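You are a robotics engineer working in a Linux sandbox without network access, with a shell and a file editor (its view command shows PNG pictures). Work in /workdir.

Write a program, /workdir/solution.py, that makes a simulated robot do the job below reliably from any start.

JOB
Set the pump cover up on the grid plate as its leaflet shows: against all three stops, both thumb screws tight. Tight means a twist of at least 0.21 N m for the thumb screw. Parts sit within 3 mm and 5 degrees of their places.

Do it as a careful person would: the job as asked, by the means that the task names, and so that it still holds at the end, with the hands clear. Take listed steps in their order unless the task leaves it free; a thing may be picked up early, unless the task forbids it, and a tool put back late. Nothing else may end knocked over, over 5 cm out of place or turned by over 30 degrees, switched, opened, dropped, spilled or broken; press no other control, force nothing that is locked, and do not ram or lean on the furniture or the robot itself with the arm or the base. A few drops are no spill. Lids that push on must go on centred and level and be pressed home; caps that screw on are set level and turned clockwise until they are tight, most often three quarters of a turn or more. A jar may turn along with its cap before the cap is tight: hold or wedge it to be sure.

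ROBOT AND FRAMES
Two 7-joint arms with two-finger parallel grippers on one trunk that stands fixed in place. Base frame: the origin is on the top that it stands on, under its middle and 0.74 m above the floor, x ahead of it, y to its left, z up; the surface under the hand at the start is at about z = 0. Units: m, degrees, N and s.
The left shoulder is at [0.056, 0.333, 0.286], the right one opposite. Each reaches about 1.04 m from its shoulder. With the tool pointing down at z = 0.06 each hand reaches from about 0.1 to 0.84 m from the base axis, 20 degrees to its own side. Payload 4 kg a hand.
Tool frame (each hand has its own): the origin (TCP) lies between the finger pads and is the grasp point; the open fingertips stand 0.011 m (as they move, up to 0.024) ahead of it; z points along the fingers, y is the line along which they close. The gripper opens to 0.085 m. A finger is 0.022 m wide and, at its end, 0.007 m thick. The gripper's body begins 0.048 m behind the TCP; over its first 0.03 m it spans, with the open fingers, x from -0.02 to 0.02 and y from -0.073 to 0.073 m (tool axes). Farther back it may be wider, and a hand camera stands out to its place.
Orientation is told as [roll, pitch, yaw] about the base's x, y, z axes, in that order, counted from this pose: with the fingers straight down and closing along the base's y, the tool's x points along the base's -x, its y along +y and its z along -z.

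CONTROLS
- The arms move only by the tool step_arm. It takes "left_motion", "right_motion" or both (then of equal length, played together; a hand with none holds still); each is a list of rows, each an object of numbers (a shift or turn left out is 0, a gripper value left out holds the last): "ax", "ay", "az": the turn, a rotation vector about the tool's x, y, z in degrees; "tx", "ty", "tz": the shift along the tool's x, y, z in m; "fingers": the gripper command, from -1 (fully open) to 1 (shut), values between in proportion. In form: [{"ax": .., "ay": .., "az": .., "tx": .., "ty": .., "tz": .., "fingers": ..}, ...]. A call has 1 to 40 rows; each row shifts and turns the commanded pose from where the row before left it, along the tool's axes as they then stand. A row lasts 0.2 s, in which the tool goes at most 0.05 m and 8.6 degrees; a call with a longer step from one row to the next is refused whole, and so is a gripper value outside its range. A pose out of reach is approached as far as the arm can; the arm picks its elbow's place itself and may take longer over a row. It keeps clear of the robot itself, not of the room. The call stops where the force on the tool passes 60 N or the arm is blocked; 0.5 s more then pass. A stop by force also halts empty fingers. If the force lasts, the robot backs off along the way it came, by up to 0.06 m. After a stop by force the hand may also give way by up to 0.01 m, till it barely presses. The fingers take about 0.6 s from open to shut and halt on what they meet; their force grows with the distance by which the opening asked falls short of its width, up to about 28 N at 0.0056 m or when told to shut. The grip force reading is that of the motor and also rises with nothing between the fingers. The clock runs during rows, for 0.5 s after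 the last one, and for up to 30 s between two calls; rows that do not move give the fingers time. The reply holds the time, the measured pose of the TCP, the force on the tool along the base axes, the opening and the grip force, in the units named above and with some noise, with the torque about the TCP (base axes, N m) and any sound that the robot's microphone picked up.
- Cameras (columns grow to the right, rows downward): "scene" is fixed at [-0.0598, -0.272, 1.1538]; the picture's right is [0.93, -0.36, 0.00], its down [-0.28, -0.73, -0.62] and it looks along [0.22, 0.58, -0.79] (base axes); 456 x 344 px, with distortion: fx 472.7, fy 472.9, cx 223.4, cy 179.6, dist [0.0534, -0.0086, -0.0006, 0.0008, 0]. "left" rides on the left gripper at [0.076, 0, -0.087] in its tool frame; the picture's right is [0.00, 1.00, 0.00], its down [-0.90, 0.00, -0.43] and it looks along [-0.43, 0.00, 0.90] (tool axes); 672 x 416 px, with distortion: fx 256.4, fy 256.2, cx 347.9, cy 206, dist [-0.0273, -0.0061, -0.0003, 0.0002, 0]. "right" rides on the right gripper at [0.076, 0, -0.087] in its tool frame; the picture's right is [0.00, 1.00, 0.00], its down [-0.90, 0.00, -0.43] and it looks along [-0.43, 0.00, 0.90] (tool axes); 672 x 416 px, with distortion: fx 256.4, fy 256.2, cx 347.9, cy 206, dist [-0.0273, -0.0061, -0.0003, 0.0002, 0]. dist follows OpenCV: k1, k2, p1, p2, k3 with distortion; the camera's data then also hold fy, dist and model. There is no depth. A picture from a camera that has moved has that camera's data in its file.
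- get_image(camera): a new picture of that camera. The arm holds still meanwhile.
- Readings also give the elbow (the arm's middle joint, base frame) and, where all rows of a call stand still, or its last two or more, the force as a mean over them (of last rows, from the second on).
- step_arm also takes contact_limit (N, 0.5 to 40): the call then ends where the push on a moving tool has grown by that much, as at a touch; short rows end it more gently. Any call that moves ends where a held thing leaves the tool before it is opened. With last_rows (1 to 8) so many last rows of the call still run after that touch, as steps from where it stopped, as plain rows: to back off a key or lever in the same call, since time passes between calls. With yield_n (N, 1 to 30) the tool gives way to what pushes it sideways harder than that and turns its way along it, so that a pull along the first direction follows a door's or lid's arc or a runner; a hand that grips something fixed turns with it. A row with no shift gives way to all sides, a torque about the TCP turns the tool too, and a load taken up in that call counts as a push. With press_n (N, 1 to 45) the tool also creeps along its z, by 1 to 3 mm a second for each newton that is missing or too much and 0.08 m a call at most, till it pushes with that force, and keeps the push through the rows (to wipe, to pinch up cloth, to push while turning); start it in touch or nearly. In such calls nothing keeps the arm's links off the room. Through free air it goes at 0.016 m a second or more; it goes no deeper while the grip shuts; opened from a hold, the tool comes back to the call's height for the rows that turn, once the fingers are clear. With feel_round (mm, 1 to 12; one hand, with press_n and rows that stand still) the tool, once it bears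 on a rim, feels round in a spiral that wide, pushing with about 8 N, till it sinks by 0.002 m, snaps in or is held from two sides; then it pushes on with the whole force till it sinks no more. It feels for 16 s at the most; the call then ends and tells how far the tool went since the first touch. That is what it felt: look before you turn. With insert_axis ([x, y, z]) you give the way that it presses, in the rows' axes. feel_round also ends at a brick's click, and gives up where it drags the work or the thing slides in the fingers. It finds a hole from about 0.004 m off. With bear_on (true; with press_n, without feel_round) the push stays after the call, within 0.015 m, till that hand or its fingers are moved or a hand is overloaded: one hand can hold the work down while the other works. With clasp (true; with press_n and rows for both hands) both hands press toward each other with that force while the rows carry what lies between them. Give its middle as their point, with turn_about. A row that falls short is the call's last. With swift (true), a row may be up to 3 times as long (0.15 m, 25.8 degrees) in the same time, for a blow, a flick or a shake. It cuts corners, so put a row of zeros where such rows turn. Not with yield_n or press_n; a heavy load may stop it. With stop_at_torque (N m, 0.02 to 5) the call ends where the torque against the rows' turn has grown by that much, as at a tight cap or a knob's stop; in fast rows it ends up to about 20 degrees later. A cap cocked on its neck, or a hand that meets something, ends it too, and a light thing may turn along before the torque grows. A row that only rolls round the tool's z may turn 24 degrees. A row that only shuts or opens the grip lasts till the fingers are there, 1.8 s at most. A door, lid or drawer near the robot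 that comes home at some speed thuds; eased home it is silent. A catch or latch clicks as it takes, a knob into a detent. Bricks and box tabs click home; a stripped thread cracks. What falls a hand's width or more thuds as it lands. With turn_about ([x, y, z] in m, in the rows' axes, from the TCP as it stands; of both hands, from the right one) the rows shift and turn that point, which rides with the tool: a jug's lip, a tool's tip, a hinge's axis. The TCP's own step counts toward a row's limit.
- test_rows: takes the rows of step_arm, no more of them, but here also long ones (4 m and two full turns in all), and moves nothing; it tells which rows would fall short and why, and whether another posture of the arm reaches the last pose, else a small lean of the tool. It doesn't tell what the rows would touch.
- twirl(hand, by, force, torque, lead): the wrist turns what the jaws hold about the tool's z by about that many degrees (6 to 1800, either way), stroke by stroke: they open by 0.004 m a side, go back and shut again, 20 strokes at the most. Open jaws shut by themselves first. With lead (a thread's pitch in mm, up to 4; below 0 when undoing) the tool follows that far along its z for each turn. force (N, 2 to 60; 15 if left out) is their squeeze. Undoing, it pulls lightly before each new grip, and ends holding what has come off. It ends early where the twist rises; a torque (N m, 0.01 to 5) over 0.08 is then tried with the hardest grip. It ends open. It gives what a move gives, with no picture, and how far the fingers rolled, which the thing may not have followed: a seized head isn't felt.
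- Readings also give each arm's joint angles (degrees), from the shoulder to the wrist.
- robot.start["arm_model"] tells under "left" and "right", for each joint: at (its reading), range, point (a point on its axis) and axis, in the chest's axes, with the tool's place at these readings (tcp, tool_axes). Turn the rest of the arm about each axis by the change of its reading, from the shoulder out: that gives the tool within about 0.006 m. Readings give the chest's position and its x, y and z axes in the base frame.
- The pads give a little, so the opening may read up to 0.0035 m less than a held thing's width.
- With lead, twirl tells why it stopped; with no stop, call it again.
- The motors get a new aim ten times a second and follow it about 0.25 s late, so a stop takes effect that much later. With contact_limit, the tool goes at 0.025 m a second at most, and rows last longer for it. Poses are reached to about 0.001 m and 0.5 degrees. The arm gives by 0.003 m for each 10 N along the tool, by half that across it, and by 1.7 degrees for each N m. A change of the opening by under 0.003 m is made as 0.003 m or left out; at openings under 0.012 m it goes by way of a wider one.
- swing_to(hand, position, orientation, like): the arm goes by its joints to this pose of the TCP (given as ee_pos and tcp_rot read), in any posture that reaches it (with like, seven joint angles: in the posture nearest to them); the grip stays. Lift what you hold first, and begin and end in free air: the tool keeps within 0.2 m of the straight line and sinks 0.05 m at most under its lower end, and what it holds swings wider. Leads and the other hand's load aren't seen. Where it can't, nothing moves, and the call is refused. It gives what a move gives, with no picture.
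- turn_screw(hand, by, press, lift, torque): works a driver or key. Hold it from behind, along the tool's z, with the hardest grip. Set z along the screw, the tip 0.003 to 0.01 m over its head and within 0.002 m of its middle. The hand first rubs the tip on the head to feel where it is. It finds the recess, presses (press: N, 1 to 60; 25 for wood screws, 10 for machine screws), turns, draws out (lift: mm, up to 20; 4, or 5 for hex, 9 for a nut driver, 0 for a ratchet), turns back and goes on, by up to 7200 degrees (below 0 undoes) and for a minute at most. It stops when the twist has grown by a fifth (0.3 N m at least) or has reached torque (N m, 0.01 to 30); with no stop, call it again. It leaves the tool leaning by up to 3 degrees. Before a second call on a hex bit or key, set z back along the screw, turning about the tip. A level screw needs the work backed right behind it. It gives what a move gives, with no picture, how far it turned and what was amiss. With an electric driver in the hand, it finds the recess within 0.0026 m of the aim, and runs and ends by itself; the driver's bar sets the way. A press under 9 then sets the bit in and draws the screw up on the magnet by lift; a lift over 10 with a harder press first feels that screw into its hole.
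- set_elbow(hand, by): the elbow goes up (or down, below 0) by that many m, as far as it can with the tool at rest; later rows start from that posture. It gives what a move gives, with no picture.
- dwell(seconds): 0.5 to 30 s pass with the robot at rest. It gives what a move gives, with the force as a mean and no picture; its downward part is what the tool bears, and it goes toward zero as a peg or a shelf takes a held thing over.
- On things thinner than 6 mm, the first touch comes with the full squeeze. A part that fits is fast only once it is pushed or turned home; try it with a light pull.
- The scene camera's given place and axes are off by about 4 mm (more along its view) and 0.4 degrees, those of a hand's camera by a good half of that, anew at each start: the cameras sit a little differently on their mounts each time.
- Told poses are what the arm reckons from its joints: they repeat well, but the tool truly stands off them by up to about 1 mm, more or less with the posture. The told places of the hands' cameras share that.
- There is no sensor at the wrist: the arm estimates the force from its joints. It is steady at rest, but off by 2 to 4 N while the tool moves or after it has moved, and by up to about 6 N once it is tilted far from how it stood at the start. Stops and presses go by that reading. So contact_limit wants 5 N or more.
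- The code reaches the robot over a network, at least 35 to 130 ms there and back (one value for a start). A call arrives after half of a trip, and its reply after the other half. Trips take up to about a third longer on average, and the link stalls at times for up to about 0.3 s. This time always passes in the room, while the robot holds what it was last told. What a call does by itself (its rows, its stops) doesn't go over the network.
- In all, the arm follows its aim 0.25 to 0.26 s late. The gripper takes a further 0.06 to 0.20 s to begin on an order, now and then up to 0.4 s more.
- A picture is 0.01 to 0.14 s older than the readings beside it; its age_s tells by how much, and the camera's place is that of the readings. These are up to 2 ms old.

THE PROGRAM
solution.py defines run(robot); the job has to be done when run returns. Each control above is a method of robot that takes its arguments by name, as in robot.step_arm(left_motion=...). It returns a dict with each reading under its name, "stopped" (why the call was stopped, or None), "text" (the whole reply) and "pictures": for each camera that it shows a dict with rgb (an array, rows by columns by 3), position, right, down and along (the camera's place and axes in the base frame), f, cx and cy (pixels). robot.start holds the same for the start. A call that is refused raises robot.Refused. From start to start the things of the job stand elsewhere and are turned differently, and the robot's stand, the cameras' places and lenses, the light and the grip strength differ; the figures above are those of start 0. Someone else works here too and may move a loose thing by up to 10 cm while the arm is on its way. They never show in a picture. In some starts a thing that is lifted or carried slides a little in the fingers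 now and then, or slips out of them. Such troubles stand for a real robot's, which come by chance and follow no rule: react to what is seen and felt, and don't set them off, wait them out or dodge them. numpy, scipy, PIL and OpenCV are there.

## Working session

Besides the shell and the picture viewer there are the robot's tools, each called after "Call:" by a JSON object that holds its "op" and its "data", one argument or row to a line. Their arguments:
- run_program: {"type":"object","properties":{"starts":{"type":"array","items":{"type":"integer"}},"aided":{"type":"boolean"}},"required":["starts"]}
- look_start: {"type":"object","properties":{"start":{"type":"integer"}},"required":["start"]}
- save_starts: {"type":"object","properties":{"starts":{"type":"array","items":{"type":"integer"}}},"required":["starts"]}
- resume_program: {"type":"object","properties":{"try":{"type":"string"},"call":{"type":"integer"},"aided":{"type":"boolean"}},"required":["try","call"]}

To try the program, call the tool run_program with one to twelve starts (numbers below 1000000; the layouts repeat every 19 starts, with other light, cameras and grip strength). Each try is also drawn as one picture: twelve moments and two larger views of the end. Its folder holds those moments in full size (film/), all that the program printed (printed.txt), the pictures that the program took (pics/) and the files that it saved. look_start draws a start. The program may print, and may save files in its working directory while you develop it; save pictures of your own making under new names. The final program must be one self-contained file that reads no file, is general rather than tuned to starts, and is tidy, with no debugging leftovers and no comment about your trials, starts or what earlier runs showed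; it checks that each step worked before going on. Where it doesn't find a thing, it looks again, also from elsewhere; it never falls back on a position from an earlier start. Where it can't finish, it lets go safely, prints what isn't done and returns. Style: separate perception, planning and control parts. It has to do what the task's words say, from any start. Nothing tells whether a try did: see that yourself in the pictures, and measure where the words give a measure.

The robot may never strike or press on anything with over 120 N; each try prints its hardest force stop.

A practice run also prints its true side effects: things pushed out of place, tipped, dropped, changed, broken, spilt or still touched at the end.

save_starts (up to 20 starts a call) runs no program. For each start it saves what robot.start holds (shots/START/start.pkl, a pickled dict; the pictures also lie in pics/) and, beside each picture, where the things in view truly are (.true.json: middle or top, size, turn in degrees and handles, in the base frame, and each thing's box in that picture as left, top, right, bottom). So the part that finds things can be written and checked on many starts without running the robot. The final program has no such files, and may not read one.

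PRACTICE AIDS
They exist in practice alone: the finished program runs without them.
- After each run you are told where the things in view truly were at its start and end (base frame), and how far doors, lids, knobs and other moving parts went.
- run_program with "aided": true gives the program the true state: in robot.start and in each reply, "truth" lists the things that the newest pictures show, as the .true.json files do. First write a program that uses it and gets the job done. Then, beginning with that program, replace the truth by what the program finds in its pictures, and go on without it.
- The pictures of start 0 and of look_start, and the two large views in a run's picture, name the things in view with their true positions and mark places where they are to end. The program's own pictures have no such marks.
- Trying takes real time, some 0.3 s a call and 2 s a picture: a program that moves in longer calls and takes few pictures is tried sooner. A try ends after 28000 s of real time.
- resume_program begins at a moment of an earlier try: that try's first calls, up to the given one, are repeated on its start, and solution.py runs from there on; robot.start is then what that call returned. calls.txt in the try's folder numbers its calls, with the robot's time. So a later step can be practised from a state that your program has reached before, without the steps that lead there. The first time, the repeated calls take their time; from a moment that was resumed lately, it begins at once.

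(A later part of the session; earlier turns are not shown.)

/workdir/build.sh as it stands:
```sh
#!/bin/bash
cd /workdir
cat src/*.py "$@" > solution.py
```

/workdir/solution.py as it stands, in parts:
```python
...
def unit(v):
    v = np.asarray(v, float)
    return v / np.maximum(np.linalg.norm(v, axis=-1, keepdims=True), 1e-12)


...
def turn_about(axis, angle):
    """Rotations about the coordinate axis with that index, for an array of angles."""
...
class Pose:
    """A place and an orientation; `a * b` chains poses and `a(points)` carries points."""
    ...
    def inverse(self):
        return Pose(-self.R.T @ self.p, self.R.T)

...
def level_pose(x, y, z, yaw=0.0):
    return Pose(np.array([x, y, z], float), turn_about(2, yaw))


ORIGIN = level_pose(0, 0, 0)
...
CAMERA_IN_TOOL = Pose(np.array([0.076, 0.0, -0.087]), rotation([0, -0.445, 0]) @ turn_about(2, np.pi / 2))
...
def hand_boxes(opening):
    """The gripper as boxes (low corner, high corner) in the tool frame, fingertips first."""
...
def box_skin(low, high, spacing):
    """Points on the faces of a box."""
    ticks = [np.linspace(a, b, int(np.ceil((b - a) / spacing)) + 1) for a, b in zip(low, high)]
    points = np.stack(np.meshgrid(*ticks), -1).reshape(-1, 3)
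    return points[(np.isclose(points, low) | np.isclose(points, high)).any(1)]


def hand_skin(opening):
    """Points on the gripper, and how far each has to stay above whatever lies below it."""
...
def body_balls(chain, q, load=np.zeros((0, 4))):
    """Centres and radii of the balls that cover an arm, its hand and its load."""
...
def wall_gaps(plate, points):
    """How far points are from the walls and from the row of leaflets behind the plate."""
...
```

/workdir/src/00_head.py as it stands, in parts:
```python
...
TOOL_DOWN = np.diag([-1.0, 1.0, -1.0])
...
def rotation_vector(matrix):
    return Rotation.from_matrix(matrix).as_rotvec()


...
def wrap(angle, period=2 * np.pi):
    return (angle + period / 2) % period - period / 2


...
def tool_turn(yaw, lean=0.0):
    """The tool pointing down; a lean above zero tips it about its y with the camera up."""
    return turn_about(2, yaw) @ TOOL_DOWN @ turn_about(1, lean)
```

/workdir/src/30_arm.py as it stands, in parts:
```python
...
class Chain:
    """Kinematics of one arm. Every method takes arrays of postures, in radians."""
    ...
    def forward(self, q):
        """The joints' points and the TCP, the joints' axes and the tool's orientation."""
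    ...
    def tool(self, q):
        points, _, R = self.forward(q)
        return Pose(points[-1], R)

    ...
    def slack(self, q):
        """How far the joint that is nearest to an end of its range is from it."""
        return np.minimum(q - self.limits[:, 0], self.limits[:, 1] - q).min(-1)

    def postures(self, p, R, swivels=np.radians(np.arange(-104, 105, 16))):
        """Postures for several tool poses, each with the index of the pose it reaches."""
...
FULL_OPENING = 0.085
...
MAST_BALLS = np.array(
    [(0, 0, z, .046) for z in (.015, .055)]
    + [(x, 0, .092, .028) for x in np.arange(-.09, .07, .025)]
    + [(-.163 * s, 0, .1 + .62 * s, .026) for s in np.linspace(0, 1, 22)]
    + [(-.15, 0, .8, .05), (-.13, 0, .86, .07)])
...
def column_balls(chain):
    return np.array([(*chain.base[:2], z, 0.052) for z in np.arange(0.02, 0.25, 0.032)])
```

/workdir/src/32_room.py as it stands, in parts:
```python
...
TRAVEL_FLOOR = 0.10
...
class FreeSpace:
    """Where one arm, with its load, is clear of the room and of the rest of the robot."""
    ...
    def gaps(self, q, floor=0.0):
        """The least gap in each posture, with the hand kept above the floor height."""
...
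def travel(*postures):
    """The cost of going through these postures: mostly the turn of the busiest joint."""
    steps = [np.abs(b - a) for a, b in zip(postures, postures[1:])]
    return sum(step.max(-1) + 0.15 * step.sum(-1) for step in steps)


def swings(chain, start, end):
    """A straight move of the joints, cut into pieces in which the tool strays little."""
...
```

View /workdir/v/a.png

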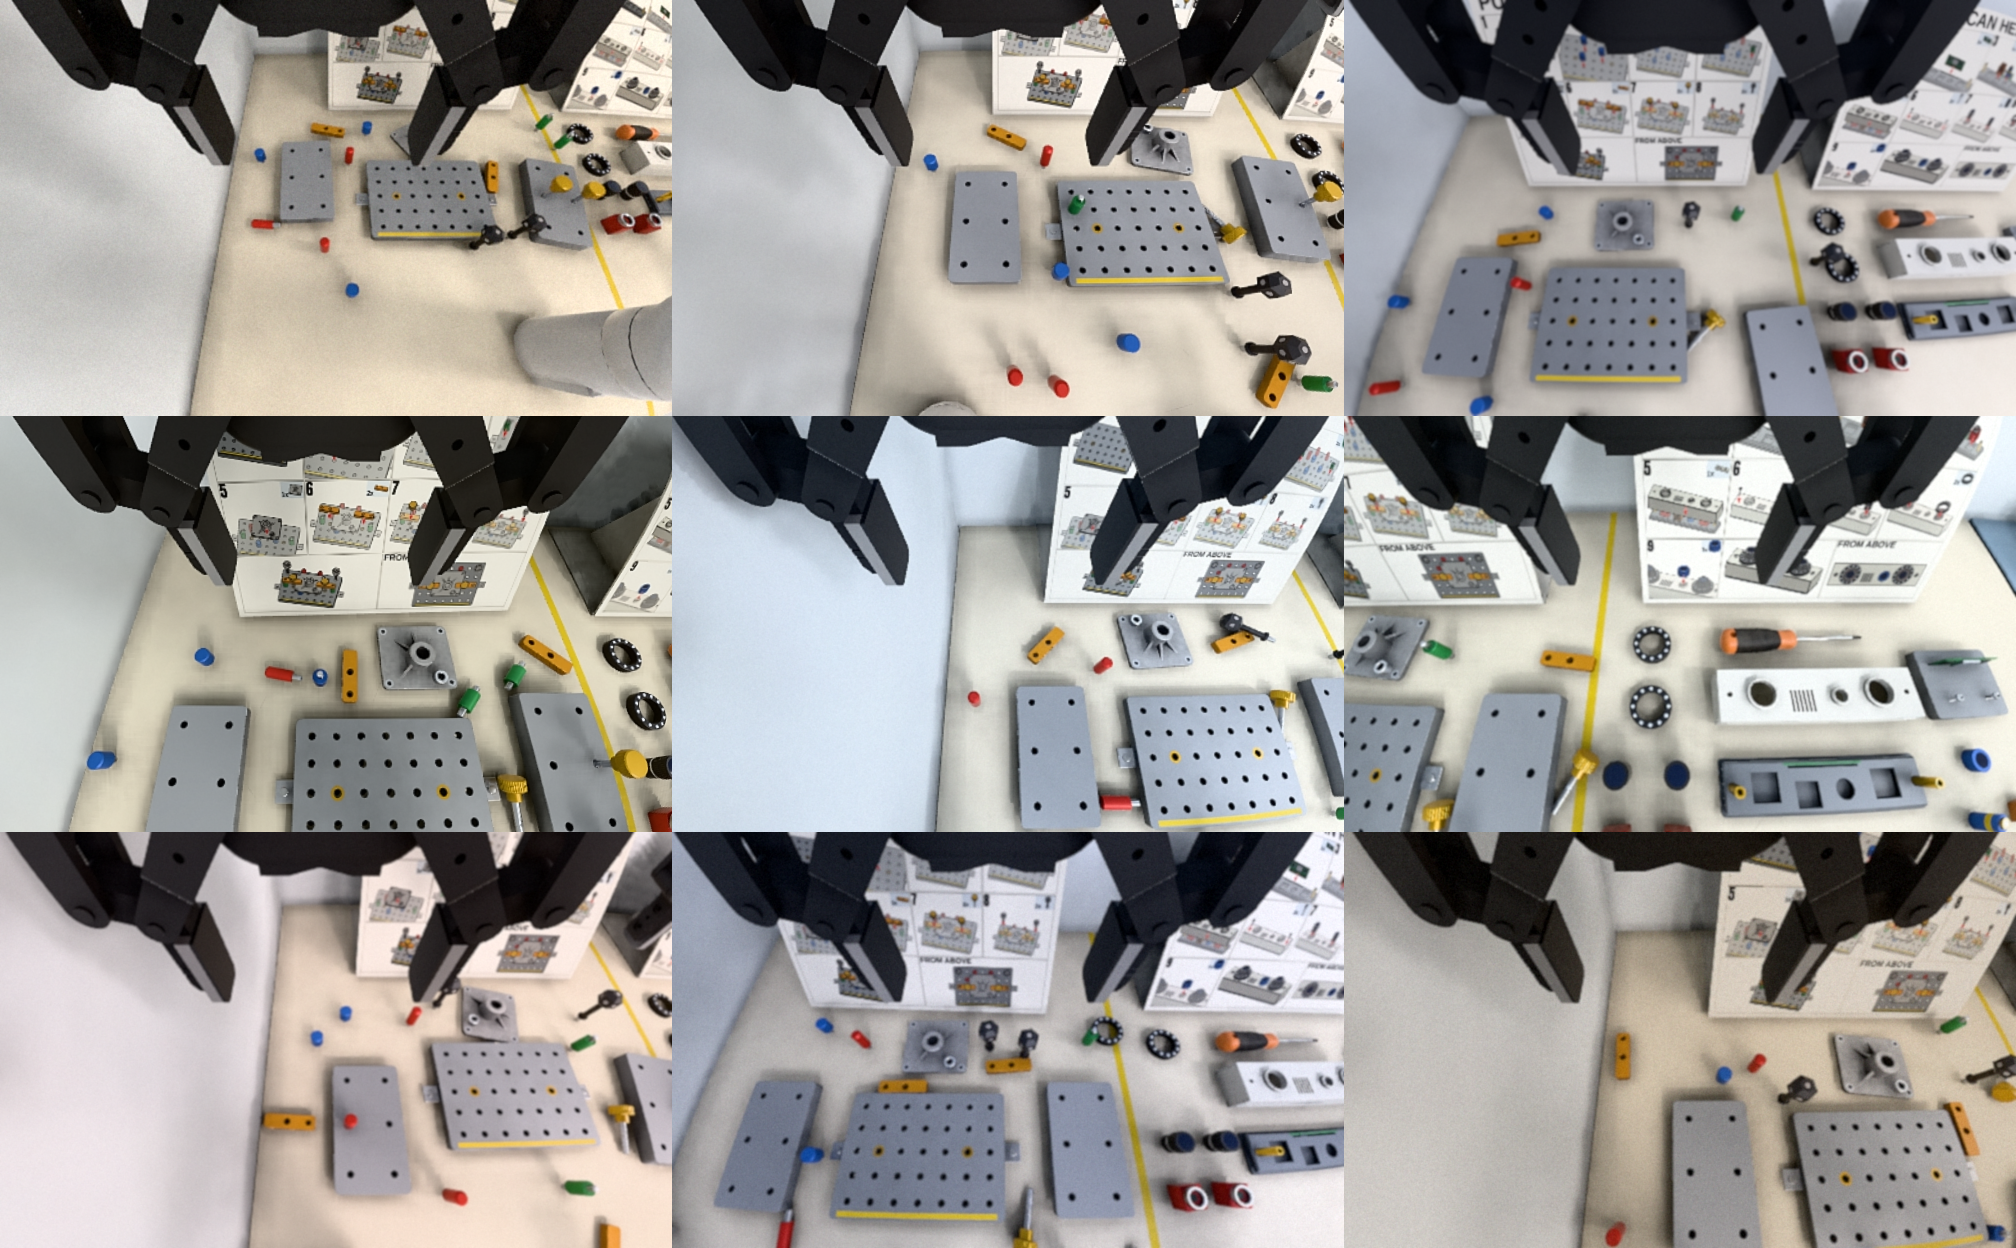

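```bash
cd /workdir; cat > src/10_kit.py <<'EOF'

# ======================================================================================
# The kit and its leaflet. Lengths are in metres. The plate's frame lies at its middle hole,
# on its top, with x to the right and y away from the yellow stripe.
# ======================================================================================

PITCH = 0.030
PLATE_TOP = 0.018
PLATE_HALF = (0.11, 0.08)
GRID = [(u, v) for u in range(-3, 4) for v in range(-2, 3)]
INSERTS = [(-2, 0), (2, 0)]
HOLE_RADIUS = 0.004


def hole_point(hole):
    return np.array([hole[0] * PITCH, hole[1] * PITCH, 0.0])


GRID_POINTS = np.array([hole_point(hole) for hole in GRID])

EOF
cat > src/20_view.py <<'EOF'

# ======================================================================================
# Perception: pictures
# ======================================================================================

class Lens:
    """Maps points in a camera's own frame to pixels and back."""

    def __init__(self, picture):
        self.focal = np.array([picture["f"], picture.get("fy", picture["f"])])
        self.centre = np.array([picture["cx"], picture["cy"]])
        self.dist = np.array(picture.get("dist", np.zeros(5)), float)
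        self.shape = picture["rgb"].shape[:2]

    def pixels(self, local):
        x, y = np.moveaxis(local[..., :2] / np.maximum(local[..., 2:], 1e-4), -1, 0)
        k1, k2, p1, p2, k3 = self.dist
        r2 = np.minimum(x * x + y * y, 3.0)
        gain = 1 + r2 * (k1 + r2 * (k2 + r2 * k3))
        bent = np.stack([x * gain + 2 * p1 * x * y + p2 * (r2 + 2 * x * x),
                         y * gain + 2 * p2 * x * y + p1 * (r2 + 2 * y * y)], -1)
        return np.clip(bent * self.focal + self.centre, -5000, 5000)

    def rays(self, pixels):
        pixels = np.asarray(pixels, float)
        local = np.concatenate([(pixels - self.centre) / self.focal, np.ones_like(pixels[..., :1])], -1)
        for _ in range(5):
            local[..., :2] += (pixels - self.pixels(local)) / self.focal
        return unit(local)

    def cover(self, solids):
        """The pixels that convex solids, given as points in the camera's frame, cover."""
        mask = np.zeros(self.shape, np.uint8)
        for points in solids:
            points = points[points[:, 2] > 0.01]
            if len(points) > 2:
                cv2.fillConvexPoly(mask, cv2.convexHull(np.round(self.pixels(points)).astype(np.int32)), 1)
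        return mask


def sample(image, pixels):
    """The image between its pixels; zero outside it."""
    flat = np.asarray(pixels, np.float32).reshape(-1, 2)
    count = len(flat)
    padded = np.zeros((-(-max(count, 1) // 512) * 512, 2), np.float32)
    padded[:count] = flat
    values = cv2.remap(image, padded.reshape(-1, 512, 2), None, cv2.INTER_LINEAR)
    return values.reshape(len(padded), -1)[:count].reshape(np.shape(pixels)[:-1] + image.shape[2:])


class Camera:
    """A camera's lens, and how it truly sits against the place that is told for it."""

    def __init__(self, picture):
        self.lens = Lens(picture)
        self.correction = ORIGIN
        self.masks = {}

    def beside_hand(self, opening):
        """The pixels that the gripper leaves free at this opening."""
        key = round(opening / 0.002)
        if key not in self.masks:
            into = CAMERA_IN_TOOL.inverse()
            hand = self.lens.cover(into(box_skin(*box, 0.01)) for box in hand_boxes(key * 0.002)[:7])
            self.masks[key] = 1 - cv2.dilate(hand, np.ones((15, 15), np.uint8))
        return self.masks[key]


class View:
    """One picture with the place it was taken from."""

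    def __init__(self, camera, picture, tool=None, opening=None):
        self.camera, self.lens, self.tool = camera, camera.lens, tool
        axes = np.column_stack([picture["right"], picture["down"], picture["along"]])
        self.told = Pose(np.array(picture["position"], float), Rotation.from_matrix(axes).as_matrix())
        self.rgb = np.asarray(picture["rgb"], np.uint8)
        self.free = np.ones(self.lens.shape, np.uint8) if tool is None else camera.beside_hand(opening)

    @property
    def pose(self):
        return self.told * self.camera.correction

    def pixels(self, points):
        return self.lens.pixels(self.pose.inverse()(points))

    def rays(self, pixels):
        return self.lens.rays(pixels) @ self.pose.R.T

    def sees(self, points):
        return sample(self.free, self.pixels(points)) > 0

    def scale(self, point):
        """Pixels for each metre, at this point."""
        return self.lens.focal[0] / max(self.pose.inverse()(point)[2], 0.02)


def flat_grid(xs, ys, z):
    return np.stack([*np.meshgrid(xs, ys, indexing="ij"), np.full((len(xs), len(ys)), z)], -1)


# ======================================================================================
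# Perception: the grid plate
# ======================================================================================

def find_plate(views, cell=0.002):
    """The plate's rough pose from its pattern of holes and its stripe, or None."""
    xs, ys = np.arange(0.0, 0.85, cell), np.arange(-0.8, 0.8, cell)
    ground = flat_grid(xs, ys, PLATE_TOP)
    holes, yellow, weight = np.zeros((3,) + ground.shape[:2], np.float32)
    for view in views:
        light = np.log(sample(view.rgb, view.pixels(ground)).astype(np.float32) + 12)
        near = np.linalg.norm(ground - view.pose.p, axis=-1) * 256 / view.lens.focal[0]
        trust = view.sees(ground) * np.clip(0.4 / near, 0, 1) ** 3
        green = light[..., 1]
        warmth = green - light[..., 2]
        holes += trust * np.clip(cv2.GaussianBlur(green, (0, 0), 4) - cv2.GaussianBlur(green, (0, 0), 1.2), -.15, .3)
        yellow += trust * np.clip(cv2.GaussianBlur(warmth, (0, 0), 1) - cv2.GaussianBlur(warmth, (0, 0), 6), -.1, .3)
        weight += trust
    holes, yellow = holes / (weight + 0.2), yellow / (weight + 0.2)
    between = np.array([hole_point((u + .5, v + .5)) for u in range(-3, 3) for v in range(-2, 2)])
    stripe = np.array([(u, -0.0735, 0) for u in np.linspace(-.09, .09, 13)])
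    reach = int(0.125 / cell)

    def response(image, points, yaw):
        kernel = np.zeros((2 * reach + 1,) * 2, np.float32)
        cells = np.round(points @ turn_about(2, yaw).T / cell).astype(int) + reach
        kernel[cells[:, 0], cells[:, 1]] = 1 / len(points)
        return cv2.filter2D(image, -1, kernel, borderType=cv2.BORDER_CONSTANT)

    best, plate = 0.1, None
    for yaw in np.radians(np.arange(-180, 1, 2.5)):
        score = (response(holes, GRID_POINTS, yaw) - response(np.maximum(holes, 0), between, yaw)
                 + 0.4 * response(yellow, stripe, yaw))
        i, j = np.unravel_index(score.argmax(), score.shape)
        if score[i, j] > best:
            best, plate = score[i, j], level_pose(xs[i], ys[j], PLATE_TOP, yaw)
    return plate

EOF
./build.sh; cat > t.py <<'EOF'
from solution import *
import pickle,time,json
np.set_printoptions(precision=4,suppress=True,linewidth=150)
P={}
for s in range(19):
  d=pickle.load(open(f'shots/{s}/start.pkl','rb'))
  V=[View(Camera(d['pictures'][k]),d['pictures'][k],ORIGIN,0.085) for k in ['left','right']]+[View(Camera(d['pictures']['scene']),d['pictures']['scene'])]
  t=time.time();p=find_plate(V);print(s,p and (p.p,round(np.degrees(p.yaw))),round(time.time()-t,1))
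EOF
python3 t.py
```

```text
0 (array([0.314, 0.472, 0.018]), -90) 5.7
1 (array([0.312, 0.07 , 0.018]), -90) 4.6
2 (array([0.31 , 0.418, 0.018]), -90) 4.5
3 (array([0.312, 0.072, 0.018]), -90) 5.3
4 (array([0.316, 0.068, 0.018]), -90) 4.6
5 (array([0.312, 0.068, 0.018]), -90) 5.0
6 (array([0.31 , 0.42 , 0.018]), -90) 4.4
7 (array([0.312, 0.372, 0.018]), -90) 5.8
8 (array([0.31 , 0.07 , 0.018]), -90) 5.6
9 (array([0.264, 0.422, 0.018]), -90) 5.6
10 (array([0.312, 0.072, 0.018]), -90) 5.7
11 (array([0.26 , 0.118, 0.018]), -90) 5.7
12 (array([0.312, 0.368, 0.018]), -90) 5.3
13 (array([0.214, 0.072, 0.018]), -90) 4.9
14 (array([0.31 , 0.074, 0.018]), -90) 5.1
15 (array([0.312, 0.07 , 0.018]), -90) 4.9
16 (array([0.312, 0.068, 0.018]), -90) 5.2
17 (array([0.31 , 0.068, 0.018]), -90) 5.1
18 (array([0.214, 0.068, 0.018]), -90) 5.1
```

```bash
cd /workdir; df -h . | tail -1; cat > src/40_arm.py <<'EOF'

# ======================================================================================
# Control: the arms
# ======================================================================================

class Setback(Exception):
    """A step did not work; the job may go on in another way."""


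class Arm:
    """One arm with its gripper and camera, and its latest readings."""

    def __init__(self, rig, side):
        start = rig.robot.start
        self.rig, self.side = rig, side
        self.chain = Chain(start["arm_model"][side], np.array(start["chest position"]))
        self.camera = Camera(start["pictures"][side])
        self.read(start)

    def read(self, reply):
        def reading(name):
            return np.array(reply[f"{self.side}_{name}"], float)

        if f"{self.side}_ee_pos" in reply:
            turn = Rotation.from_euler("xyz", reading("tcp_rot"), degrees=True).as_matrix()
            self.pose = Pose(reading("ee_pos"), turn @ TOOL_DOWN)
            self.posture = np.radians(reading("joint angles"))
            self.opening = float(reading("opening"))
            self.force = np.array(reply.get(f"{self.side}_mean force", reading("ft_force")), float)
            self.moment = reading("moment")

    def play(self, rows, **options):
        return self.rig.call("step_arm", **{f"{self.side}_motion": rows}, **options)

    def swing(self, posture):
        goal = self.chain.tool(posture)
        angles = Rotation.from_matrix(goal.R @ TOOL_DOWN).as_euler("xyz", degrees=True)
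        reply = self.rig.call("swing_to", hand=self.side, position=goal.p.tolist(),
                              orientation=angles.tolist(), like=np.degrees(posture).tolist())
        if reply["stopped"]:
            raise Setback(f"the {self.side} arm was stopped: {reply['stopped']}")

    def picture(self):
        picture = self.rig.call("get_image", camera=self.side)["pictures"][self.side]
        return View(self.camera, picture, self.pose, self.opening)


class Rig:
    """The robot's two arms."""

    def __init__(self, robot):
        self.robot = robot
        self.arms = [Arm(self, side) for side in ("left", "right")]

    def call(self, name, **arguments):
        try:
            reply = getattr(self.robot, name)(**arguments)
        except self.robot.Refused as refusal:
            raise Setback(f"{name} was refused: {refusal}") from None
        for arm in self.arms:
            arm.read(reply)
        return reply

    def other(self, arm):
        return self.arms[arm is self.arms[0]]

EOF
cat > src/34_views.py <<'EOF'

# ======================================================================================
# Planning: where to look from, and where to wait
# ======================================================================================

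FEW_SWIVELS = np.radians([-75, -50, -25, 0, 25, 50, 75])


def strain(chain, q):
    """A cost for postures near the end of a joint's range."""
    return 4.0 * np.maximum(0.35 - chain.slack(q), 0)


def nearest_postures(space, now, p, R, swivels=FEW_SWIVELS):
    """For each tool pose that the arm can hold at travelling height, its cheapest posture."""
    q, index = space.chain.postures(p, R, swivels)
    cost = travel(now, q) + strain(space.chain, q)
    clear = np.flatnonzero(space.gaps(q, TRAVEL_FLOOR) > 0.018) if len(q) else index
    order = clear[np.argsort(cost[clear])]
    best = order[np.sort(np.unique(index[order], return_index=True)[1])]
    return q[best], index[best], cost[best]


def parking_postures(space, now):
    """Postures with the hand high over the arm's own side, the cheapest first."""
    y = space.chain.base[1]
    poses = [((x, y * side, z), turn_about(1, -pitch) @ TOOL_DOWN @ turn_about(2, roll))
             for x, side, z in ((.36, 1, .62), (.42, 1, .72), (.36, 1.2, .62))
             for pitch in np.radians([40, 65, 90]) for roll in np.radians(range(0, 360, 30))]
    p, R = (np.array(column) for column in zip(*poses))
    return nearest_postures(space, now, p, R, np.radians([-30, -15, 0, 15, 30]))[0]


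def aimed_tools(targets, distances, tilts, chance):
    """Tool poses whose camera has each target clear of the fingers, from a random side."""
    count = len(targets)
    frames = (turn_about(2, chance.uniform(-np.pi, np.pi, count)) @ turn_about(0, np.pi - tilts)
              @ turn_about(2, chance.uniform(-np.pi, np.pi, count)))
    places = targets - frames[..., 2] * distances[:, None]
    R = frames @ turn_about(0, -0.25) @ CAMERA_IN_TOOL.R.T
    return places - R @ CAMERA_IN_TOOL.p, R


def sight_of(space, camera, q, points, opening=FULL_OPENING):
    """For each posture, which points its camera sees past the robot, and where it stands."""
    joints, _, R = space.chain.forward(q)
    places, frames = joints[:, -1] + R @ CAMERA_IN_TOOL.p, R @ CAMERA_IN_TOOL.R
    lines = points - places[:, None]
    pixels = camera.lens.pixels(lines @ frames)
    size = np.array(camera.lens.shape[::-1])
    seen = (sample(camera.beside_hand(opening), pixels) > 0) & ((pixels > 20) & (pixels < size - 20)).all(-1)
    lengths = np.linalg.norm(lines, axis=-1)
    blockers = np.concatenate([space.fixed, space.column])
    blockers = blockers[blockers[:, 2] < 0.5]
    for i in range(len(q)):
        offsets = blockers[:, :3] - places[i]
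        along = np.clip(lines[i] @ offsets.T / lengths[i, :, None], 0, lengths[i, :, None])
        seen[i] &= ((offsets ** 2).sum(1) - along ** 2 > blockers[:, 3] ** 2).all(1)
    return seen, places


def coverage(points, places, seen, earlier):
    """How much views from these places add to what earlier (place, seen) views gave each point."""
    lines = places[:, None] - points
    distance = np.linalg.norm(lines, axis=-1)
    worth = seen * np.clip((0.56 - distance) / 0.2, 0, 1) * np.clip((lines[..., 2] / distance - 0.5) / 0.2, 0, 1)
    for place, gained in earlier:
        apart = np.arccos(np.clip((unit(lines) * unit(place - points)).sum(-1), -1, 1))
        worth *= 1 - np.minimum(gained * 2, 1) * np.clip(1 - apart / 0.45, 0, 1)
    return worth


def survey_postures(space, camera, now, points, wanted, earlier, chance, most=10):
    """Postures from which the points are seen as often as wanted, from different sides."""
    count = 700
    targets = points[chance.integers(len(points), size=count)]
    tools = aimed_tools(targets, chance.uniform(0.24, 0.42, count), chance.uniform(0, 0.65, count), chance)
    q, _ = space.chain.postures(*tools, FEW_SWIVELS)
    q = q[(space.gaps(q, TRAVEL_FLOOR + 0.03) > 0.02) & (space.chain.slack(q) > 0.1)]
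    q = q[np.argsort(travel(now, q) + chance.uniform(0, 3, len(q)))[:900]]
    seen, places = sight_of(space, camera, q, points)
    worth = coverage(points, places, seen, earlier)
    missing = np.maximum(wanted - sum(gained for _, gained in earlier), 0) * np.ones(len(points))
    chosen = []
    while len(chosen) < most and len(q):
        gain = (np.minimum(worth, missing) * missing / wanted).sum(1)
        best = np.argmax(gain / (1.5 + travel(now, q)))
        if gain[best] < 0.012 * len(points):
            break
        now, gained = q[best], worth[best].copy()
        chosen.append(now)
        earlier.append((places[best], gained))
        missing = np.maximum(missing - gained, 0)
        worth = coverage(points, places, seen, earlier)
    return chosen

EOF
cat > dev.py <<'EOF'
import pickle, copy, glob, time as _time
import numpy as np
class Logged:
    def __init__(s, robot):
        s.r=robot; s.Refused=robot.Refused; s.start=robot.start; s.f=open('log.pkl','wb'); s.n=0
        s.put('start',{},robot.start,True)
    def put(s,name,kw,o,keep=False):
        if isinstance(o,dict):
            o=dict(o)
            if not keep: o['pictures']={k:{a:b for a,b in v.items() if a!='rgb'} for k,v in o.get('pictures',{}).items()}
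            if 'truth' in o: s.truth=o['truth']
        pickle.dump((name,kw,o),s.f); s.f.flush()
    def __getattr__(s,name):
        def f(**kw):
            try: o=getattr(s.r,name)(**kw)
            except s.Refused as e:
                s.put(name,kw,str(e)); raise
            s.n+=1
            s.put(name,kw,o); return o
        return f
def load(run,rgb=True):
    import cv2
    L=[];f=open(run+'/log.pkl','rb')
    while True:
        try: L.append(pickle.load(f))
        except EOFError: break
    files=[p for p in sorted(glob.glob(run+'/pics/*.png'),key=lambda p:int(p.split('/')[-1].split('_')[0]))]
    n=sum(len(o['pictures']) for _,_,o in L[1:] if isinstance(o,dict))
    files=files[len(files)-n:]
    for name,kw,o in L[1:]:
        if isinstance(o,dict):
            for k,v in o['pictures'].items():
                v['file']=files.pop(0); assert k in v['file']
                if rgb: v['rgb']=cv2.imread(v['file'])[:,:,::-1].copy()
    return L
class Replay:
    class Refused(Exception): pass
    class End(BaseException): pass
    def __init__(s,run,stop=None):
        s.L=load(run); s.start=s.L[0][2]; s.n=0; s.stop=stop or len(s.L)-1
    def __getattr__(s,name):
        def f(**kw):
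            if s.n>=s.stop: raise s.End('end of log')
            s.n+=1; n,k,o=s.L[s.n]
            if n!=name: raise s.End(f'diverged at {s.n}: {name} vs {n}')
            if isinstance(o,str): raise s.Refused(o)
            return o
        return f
EOF
cat > exp/e2.py <<'EOF'
import sys,time; sys.path.insert(0,'/workdir'); import dev
def run(robot):
    np.set_printoptions(precision=4,suppress=True,linewidth=150)
    robot=dev.Logged(robot)
    rig=Rig(robot); L,R=rig.arms; st=robot.start
    V=[View(a.camera,st['pictures'][a.side],a.pose,a.opening) for a in rig.arms]+[View(Camera(st['pictures']['scene']),st['pictures']['scene'])]
    plate=find_plate(V); chance=np.random.default_rng(1)
    def space(a): o=rig.other(a); return FreeSpace(a.chain,plate,o.chain,o.posture)
    def go(a,q):
        path=space(a).path(a.posture,q)
        if path is None: print('no path'); return False
        try:
            for w in path:
                for x in swings(a.chain,a.posture,w): a.swing(x)
        except Setback as e: print(e); return False
        return True
    def park(a):
        for q in parking_postures(space(a),a.posture)[:3]:
            if go(a,q): return
        print('cannot park')
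    pts=plate(flat_grid(np.arange(-.37,.36,.03),np.arange(-.33,.22,.03),0).reshape(-1,3))
    fixed=np.concatenate([MAST_BALLS[:2],column_balls(L.chain),column_balls(R.chain)])
    pts=pts[np.linalg.norm(pts[:,None,:2]-fixed[:,:2],axis=-1).min(1)>0.06]
    earlier=[]
    T={}
    for arm in ([R,L] if plate.p[1]<0.2 else [L]):
        park(rig.other(arm))
        t=time.time()
        qs=survey_postures(space(arm),arm.camera,arm.posture,pts,2.5,earlier,chance)
        print(arm.side,len(qs),'plan',time.time()-t,'cover',np.percentile(sum(g for _,g in earlier),[0,2,5,10,50]))
        for q in qs:
            if go(arm,q): arm.picture()
        # plate views
        for k in range(6):
            n=100
            p,Rr=aimed_tools(np.tile(plate.p,(n,1)),chance.uniform(.17,.23,n),chance.uniform(0,.6,n),chance)
            ok=np.abs(wrap(np.arctan2(Rr[:,1,0],Rr[:,0,0])-k*np.pi/3))<0.4
            q,i,c=nearest_postures(space(arm),arm.posture,p[ok],Rr[ok])
            if len(q) and go(arm,q[0]):
                arm.picture()
        things=[t for t in robot.truth if t['name'].split()[-1] in 'rest stop post cover strap screw tower'.split()]
        for t in things:
            c=np.array(t['centre'])
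            if plate.p[1]<0.2 and (np.hypot(*(c-L.chain.base)[:2])>np.hypot(*(c-R.chain.base)[:2]))!=(arm is L): continue
            for tl in (0.1,0.75):
                n=60
                p,Rr=aimed_tools(np.tile(c,(n,1)),chance.uniform(.16,.22,n),chance.uniform(tl,tl+.25,n),chance)
                q,i,cc=nearest_postures(space(arm),arm.posture,p,Rr)
                if len(q) and go(arm,q[0]): arm.picture()
                else: print('no view',t['name'],c)
    if FINE:
        park(L)
        q,i,c=nearest_postures(space(R),R.posture,np.array([[0.3,-0.05,0.14]]),tool_turn(0)[None]); go(R,q[0])
        def show(s): print(s,R.pose.p,np.degrees(rotation_vector(R.pose.R@TOOL_DOWN)).round(1),R.force)
        show('swing')
        for k in range(2): rig.call('dwell',seconds=0.5); show('dwell')
        for rows in [[{}],[dict(tz=0.03)],[{}],[dict(tx=0.0003)],[dict(tx=0.0003)],[dict(tx=-0.0003)],[dict(ty=0.0005)],[dict(ty=-0.0005)],[dict(ty=0.04)]*2,[{}],[dict(ty=-0.04)]*2+[{}],[{}],[dict(ax=0.3)],[dict(ax=-0.3)]]:
            R.play(rows); show(rows)
FINE=True
EOF
./build.sh exp/e2.py
```

```text
/dev/vda        252G  1.5G   80G   2% /
```

Call:
{"op": "run_program", "data": {
  "starts": [1],
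  "aided": true
}}

```text
start 1: the program crashed; ended at 226 s after 117 calls; force stops 1, the hardest at 60 N; side effects: none; picture: runs/007_start1/film.png
truly, at the start (base frame, m): blue rest middle [0.286, 0.386, 0.017], turned 88.0 degrees; blue rest middle [0.154, 0.086, 0.017], turned -24.0 degrees; blue rest middle [0.277, 0.232, 0.017], turned 100.0 degrees; red stop middle [0.197, 0.121, 0.026], turned -165.0 degrees; red stop middle [0.124, 0.218, 0.026], turned -39.0 degrees; red stop middle [0.404, 0.195, 0.026], turned 102.0 degrees; cast pump cover middle [0.475, 0.07, 0.017], turned -90.0 degrees; green heel post middle [0.231, -0.085, 0.026], turned 37.0 degrees; target tower middle [0.164, -0.196, 0.041], turned -161.0 degrees; clamp strap middle [0.487, 0.206, 0.006], turned -36.0 degrees; green heel post middle [0.431, -0.006, 0.026], turned -115.0 degrees; target tower middle [0.433, -0.095, 0.041], turned -96.0 degrees; clamp strap middle [0.494, -0.161, 0.006], turned 139.0 degrees; thumb screw middle [0.29, -0.071, 0.01], turned 76.0 degrees; thumb screw middle [0.308, -0.22, 0.01], turned 145.0 degrees; set-up leaflet middle [0.642, 0.07, 0.133], turned -90.0 degrees
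truly, at the end (base frame, m): blue rest middle [0.286, 0.386, 0.017], turned 88.0 degrees; blue rest middle [0.154, 0.086, 0.017], turned -24.0 degrees; blue rest middle [0.277, 0.232, 0.017], turned 100.0 degrees; red stop middle [0.197, 0.121, 0.026], turned -165.0 degrees; red stop middle [0.124, 0.218, 0.026], turned -39.0 degrees; red stop middle [0.404, 0.195, 0.026], turned 102.0 degrees; cast pump cover middle [0.475, 0.07, 0.017], turned -90.0 degrees; green heel post middle [0.231, -0.085, 0.026], turned 37.0 degrees; target tower middle [0.164, -0.196, 0.041], turned -161.0 degrees; clamp strap middle [0.487, 0.206, 0.006], turned -36.0 degrees; green heel post middle [0.431, -0.006, 0.026], turned -115.0 degrees; target tower middle [0.433, -0.095, 0.041], turned -96.0 degrees; clamp strap middle [0.494, -0.161, 0.006], turned 139.0 degrees; thumb screw middle [0.29, -0.071, 0.01], turned 76.0 degrees; thumb screw middle [0.308, -0.22, 0.01], turned 145.0 degrees; clamp holder middle [0.323, -0.15, 0.012], turned -90.0 degrees
right 10 plan 2.8716423511505127 cover [0.    0.681 1.    1.432 3.033]
no view blue rest [0.277 0.232 0.017]
no view cast pump cover [0.475 0.07  0.017]
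left 3 plan 2.6837141513824463 cover [1.     1.3804 1.6392 1.9755 3.3374]
the left arm was stopped: stopped (left hand): the force on the tool passed its limit at 60 N (the readings are from after the stop); the commanded pose is now the measured one
no path
no path
no path
no view clamp strap [ 0.494 -0.161  0.006]
no view thumb screw [ 0.308 -0.22   0.01 ]
no path
no path
no path
cannot park
Traceback (most recent call last):
  File "solution.py", line 758, in run
    q,i,c=nearest_postures(space(R),R.posture,np.array([[0.3,-0.05,0.14]]),tool_turn(0)[None]); go(R,q[0])
                                                                                                     ~^^^
IndexError: index 0 is out of bounds for axis 0 with size 0
```

```bash
cd /workdir; cat > t.py <<'EOF'
from solution import *
import dev
np.set_printoptions(precision=3,suppress=True,linewidth=150)
L=dev.load('runs/007_start1',False)
prev=None
for i,(n,k,o) in enumerate(L):
    if n=='swing_to':
        if o['stopped']:
            print(i,prev['left_joint angles'],prev['left_ee_pos'],np.array(k['like']),k['position'],k['orientation']);print(o['text'])
            st=L[0][2];ch=Chain(st['arm_model']['left'],np.array(st['chest position']))
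            c,r=body_balls(ch,np.radians([o['left_joint angles']]))
            print(np.column_stack([c[0],r,wall_gaps(level_pose(.312,.07,.018,-np.pi/2),c[0])-r]))
            break
        prev=o
EOF
python3 t.py; tail -5 runs/007_start1/calls.txt
```

```text
78 [-98.4, -56.3, 24.3, 132.3, 4.6, 70.8, -151.7] [-0.0237, 0.4354, 0.3255] [ -80.443  -19.395   76.798  135.355    9.23    62.17  -148.416] [-0.07816656743311513, 0.3852792388258816, 0.19539368602544538] [-15.950945553952154, 3.23808731968322, 117.12817214323935]
time: 147.8
left_ee_pos: [-0.0497, 0.4326, 0.2825]
left_tcp_rot: [-7.5, -22.6, 96.7]
left_ft_force: [0.8, 1.2, -0.2]
left_moment: [-0.44, 0.19, -0.21]
left_opening: 0.0855
left_grip_force: 0.2
left_joint angles: [-95.1, -44.5, 36.5, 133.4, 7.6, 68.4, -150.4]
left_elbow: [0.0789, 0.0378, 0.589]
right_ee_pos: [0.4201, -0.3303, 0.7206]
right_tcp_rot: [-47.1, -51.5, 53.7]
right_ft_force: [2.5, -1.5, -1.2]
right_moment: [0.39, 0.1, 0.15]
right_opening: 0.0851
right_grip_force: 0.0
right_joint angles: [42.2, -26.5, 9.9, 79.3, -144.9, -68.1, 4.4]
right_elbow: [-0.0751, -0.4601, 0.663]
chest position: [0.0001, 0.0, 0.2856]
chest axes: [[1.0, 0.0, 0.0], [0.0, 1.0, 0.0], [0.0, 0.0, 1.0]]
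stops so far: 1, the hardest at 60 N
stopped (left hand): the force on the tool passed its limit at 60 N (the readings are from after the stop); the commanded pose is now the measured one
[[ 0.055  0.329  0.286  0.068  0.093]
 [ 0.057  0.281  0.335  0.058  0.151]
 [ 0.059  0.232  0.385  0.05   0.208]
 [ 0.062  0.182  0.436  0.05   0.258]
 [ 0.067  0.135  0.486  0.052  0.303]
 [ 0.073  0.087  0.536  0.06   0.343]
 [ 0.079  0.038  0.588  0.068  0.384]
 [ 0.046  0.098  0.584  0.058  0.334]
 [ 0.012  0.158  0.579  0.048  0.284]
 [-0.022  0.22   0.574  0.042  0.228]
 [-0.049  0.265  0.57   0.048  0.177]
 [-0.076  0.311  0.566  0.052  0.127]
 [-0.072  0.331  0.52   0.046  0.113]
 [-0.067  0.35   0.474  0.042  0.098]
 [-0.063  0.37   0.429  0.042  0.078]
 [-0.06   0.385  0.392  0.042  0.063]
 [-0.079  0.326  0.4    0.032  0.132]
 [-0.035  0.328  0.405  0.032  0.13 ]
 [-0.049  0.319  0.341  0.022  0.149]
 [-0.063  0.432  0.39   0.024  0.034]
 [-0.056  0.403  0.351  0.028  0.059]
 [-0.05   0.433  0.283  0.026  0.031]
 [-0.101  0.398  0.35   0.032  0.06 ]
 [-0.103  0.413  0.315  0.027  0.05 ]
 [-0.09   0.429  0.28   0.02   0.041]
 [-0.012  0.404  0.361  0.032  0.054]
 [-0.004  0.419  0.327  0.027  0.044]
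 [-0.01   0.434  0.29   0.02   0.036]]
113 222.5 s swing_to
114 222.6 s get_image
115 224.4 s swing_to
116 225.9 s swing_to
117 226.0 s get_image
```

View /workdir/runs/007_start1/film.png

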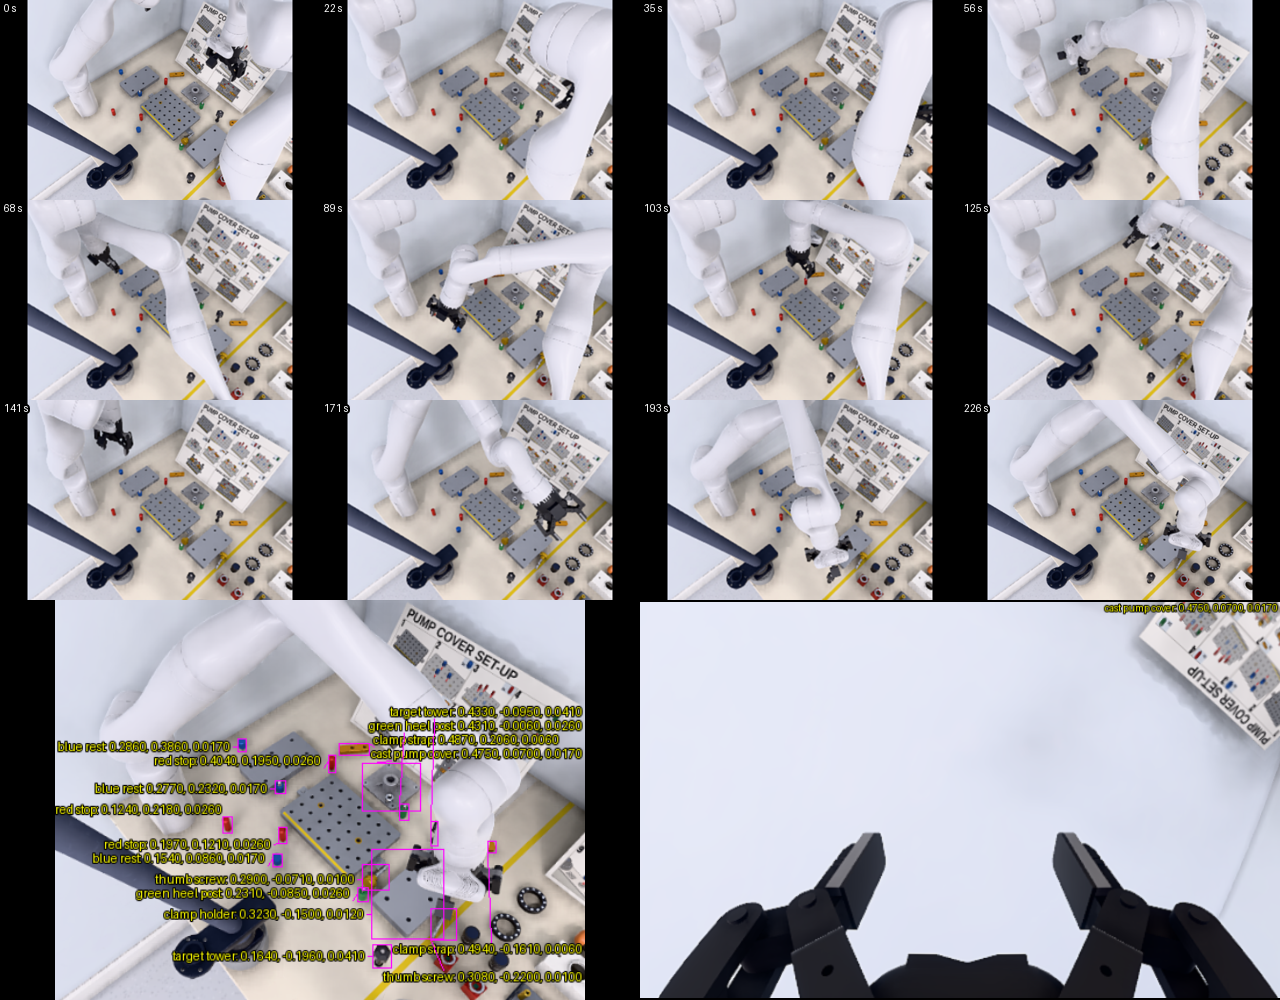

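```bash
cd /workdir; cat > t.py <<'EOF'
from solution import *
import dev
np.set_printoptions(precision=3,suppress=True,linewidth=150)
L=dev.load('runs/007_start1')
st=L[0][2];ch=Chain(st['arm_model']['left'],np.array(st['chest position']))
a=np.radians([-98.4, -56.3, 24.3, 132.3, 4.6, 70.8, -151.7]);b=np.radians([ -80.443,-19.395,76.798,135.355,9.23,62.17,-148.416])
sk=hand_skin(0.085)[0]
for s in np.linspace(0,1,11):
    T=ch.tool(a+(b-a)*s);print(round(s,1),np.degrees(a+(b-a)*s).round(),T.p,T(sk)[:,1].max().round(3))
V=[]
for n,k,o in L:
    if n=='get_image':
        p=o['pictures'][k['camera']];V.append(View(Camera(p),p,ORIGIN,0.085))
print(len(V))
ims=[cv2.resize(v.rgb[:,:,::-1],None,fx=.5,fy=.5,interpolation=cv2.INTER_AREA) for v in V[:36]]
for i,im in enumerate(ims): cv2.putText(im,str(i),(3,15),0,0.5,(0,0,255),2)
cv2.imwrite('v/a.png',np.vstack([np.hstack(ims[i:i+6]) for i in range(0,36,6)]))
EOF
python3 t.py
```

```text
0.0 [ -98.  -56.   24.  132.    5.   71. -152.] [-0.023  0.435  0.325] 0.451
0.1 [ -97.  -53.   30.  133.    5.   70. -151.] [-0.031  0.438  0.312] 0.453
0.2 [ -95.  -49.   35.  133.    6.   69. -151.] [-0.039  0.439  0.299] 0.455
0.3 [ -93.  -45.   40.  133.    6.   68. -151.] [-0.046  0.438  0.284] 0.456
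0.4 [ -91.  -42.   45.  134.    6.   67. -150.] [-0.052  0.436  0.27 ] 0.458
0.5 [ -89.  -38.   51.  134.    7.   66. -150.] [-0.057  0.432  0.255] 0.46
0.6 [ -88.  -34.   56.  134.    7.   66. -150.] [-0.062  0.426  0.241] 0.459
0.7 [ -86.  -30.   61.  134.    8.   65. -149.] [-0.067  0.418  0.228] 0.457
0.8 [ -84.  -27.   66.  135.    8.   64. -149.] [-0.071  0.409  0.215] 0.452
0.9 [ -82.  -23.   72.  135.    9.   63. -149.] [-0.075  0.398  0.205] 0.446
1.0 [ -80.  -19.   77.  135.    9.   62. -148.] [-0.078  0.385  0.195] 0.438
46
```

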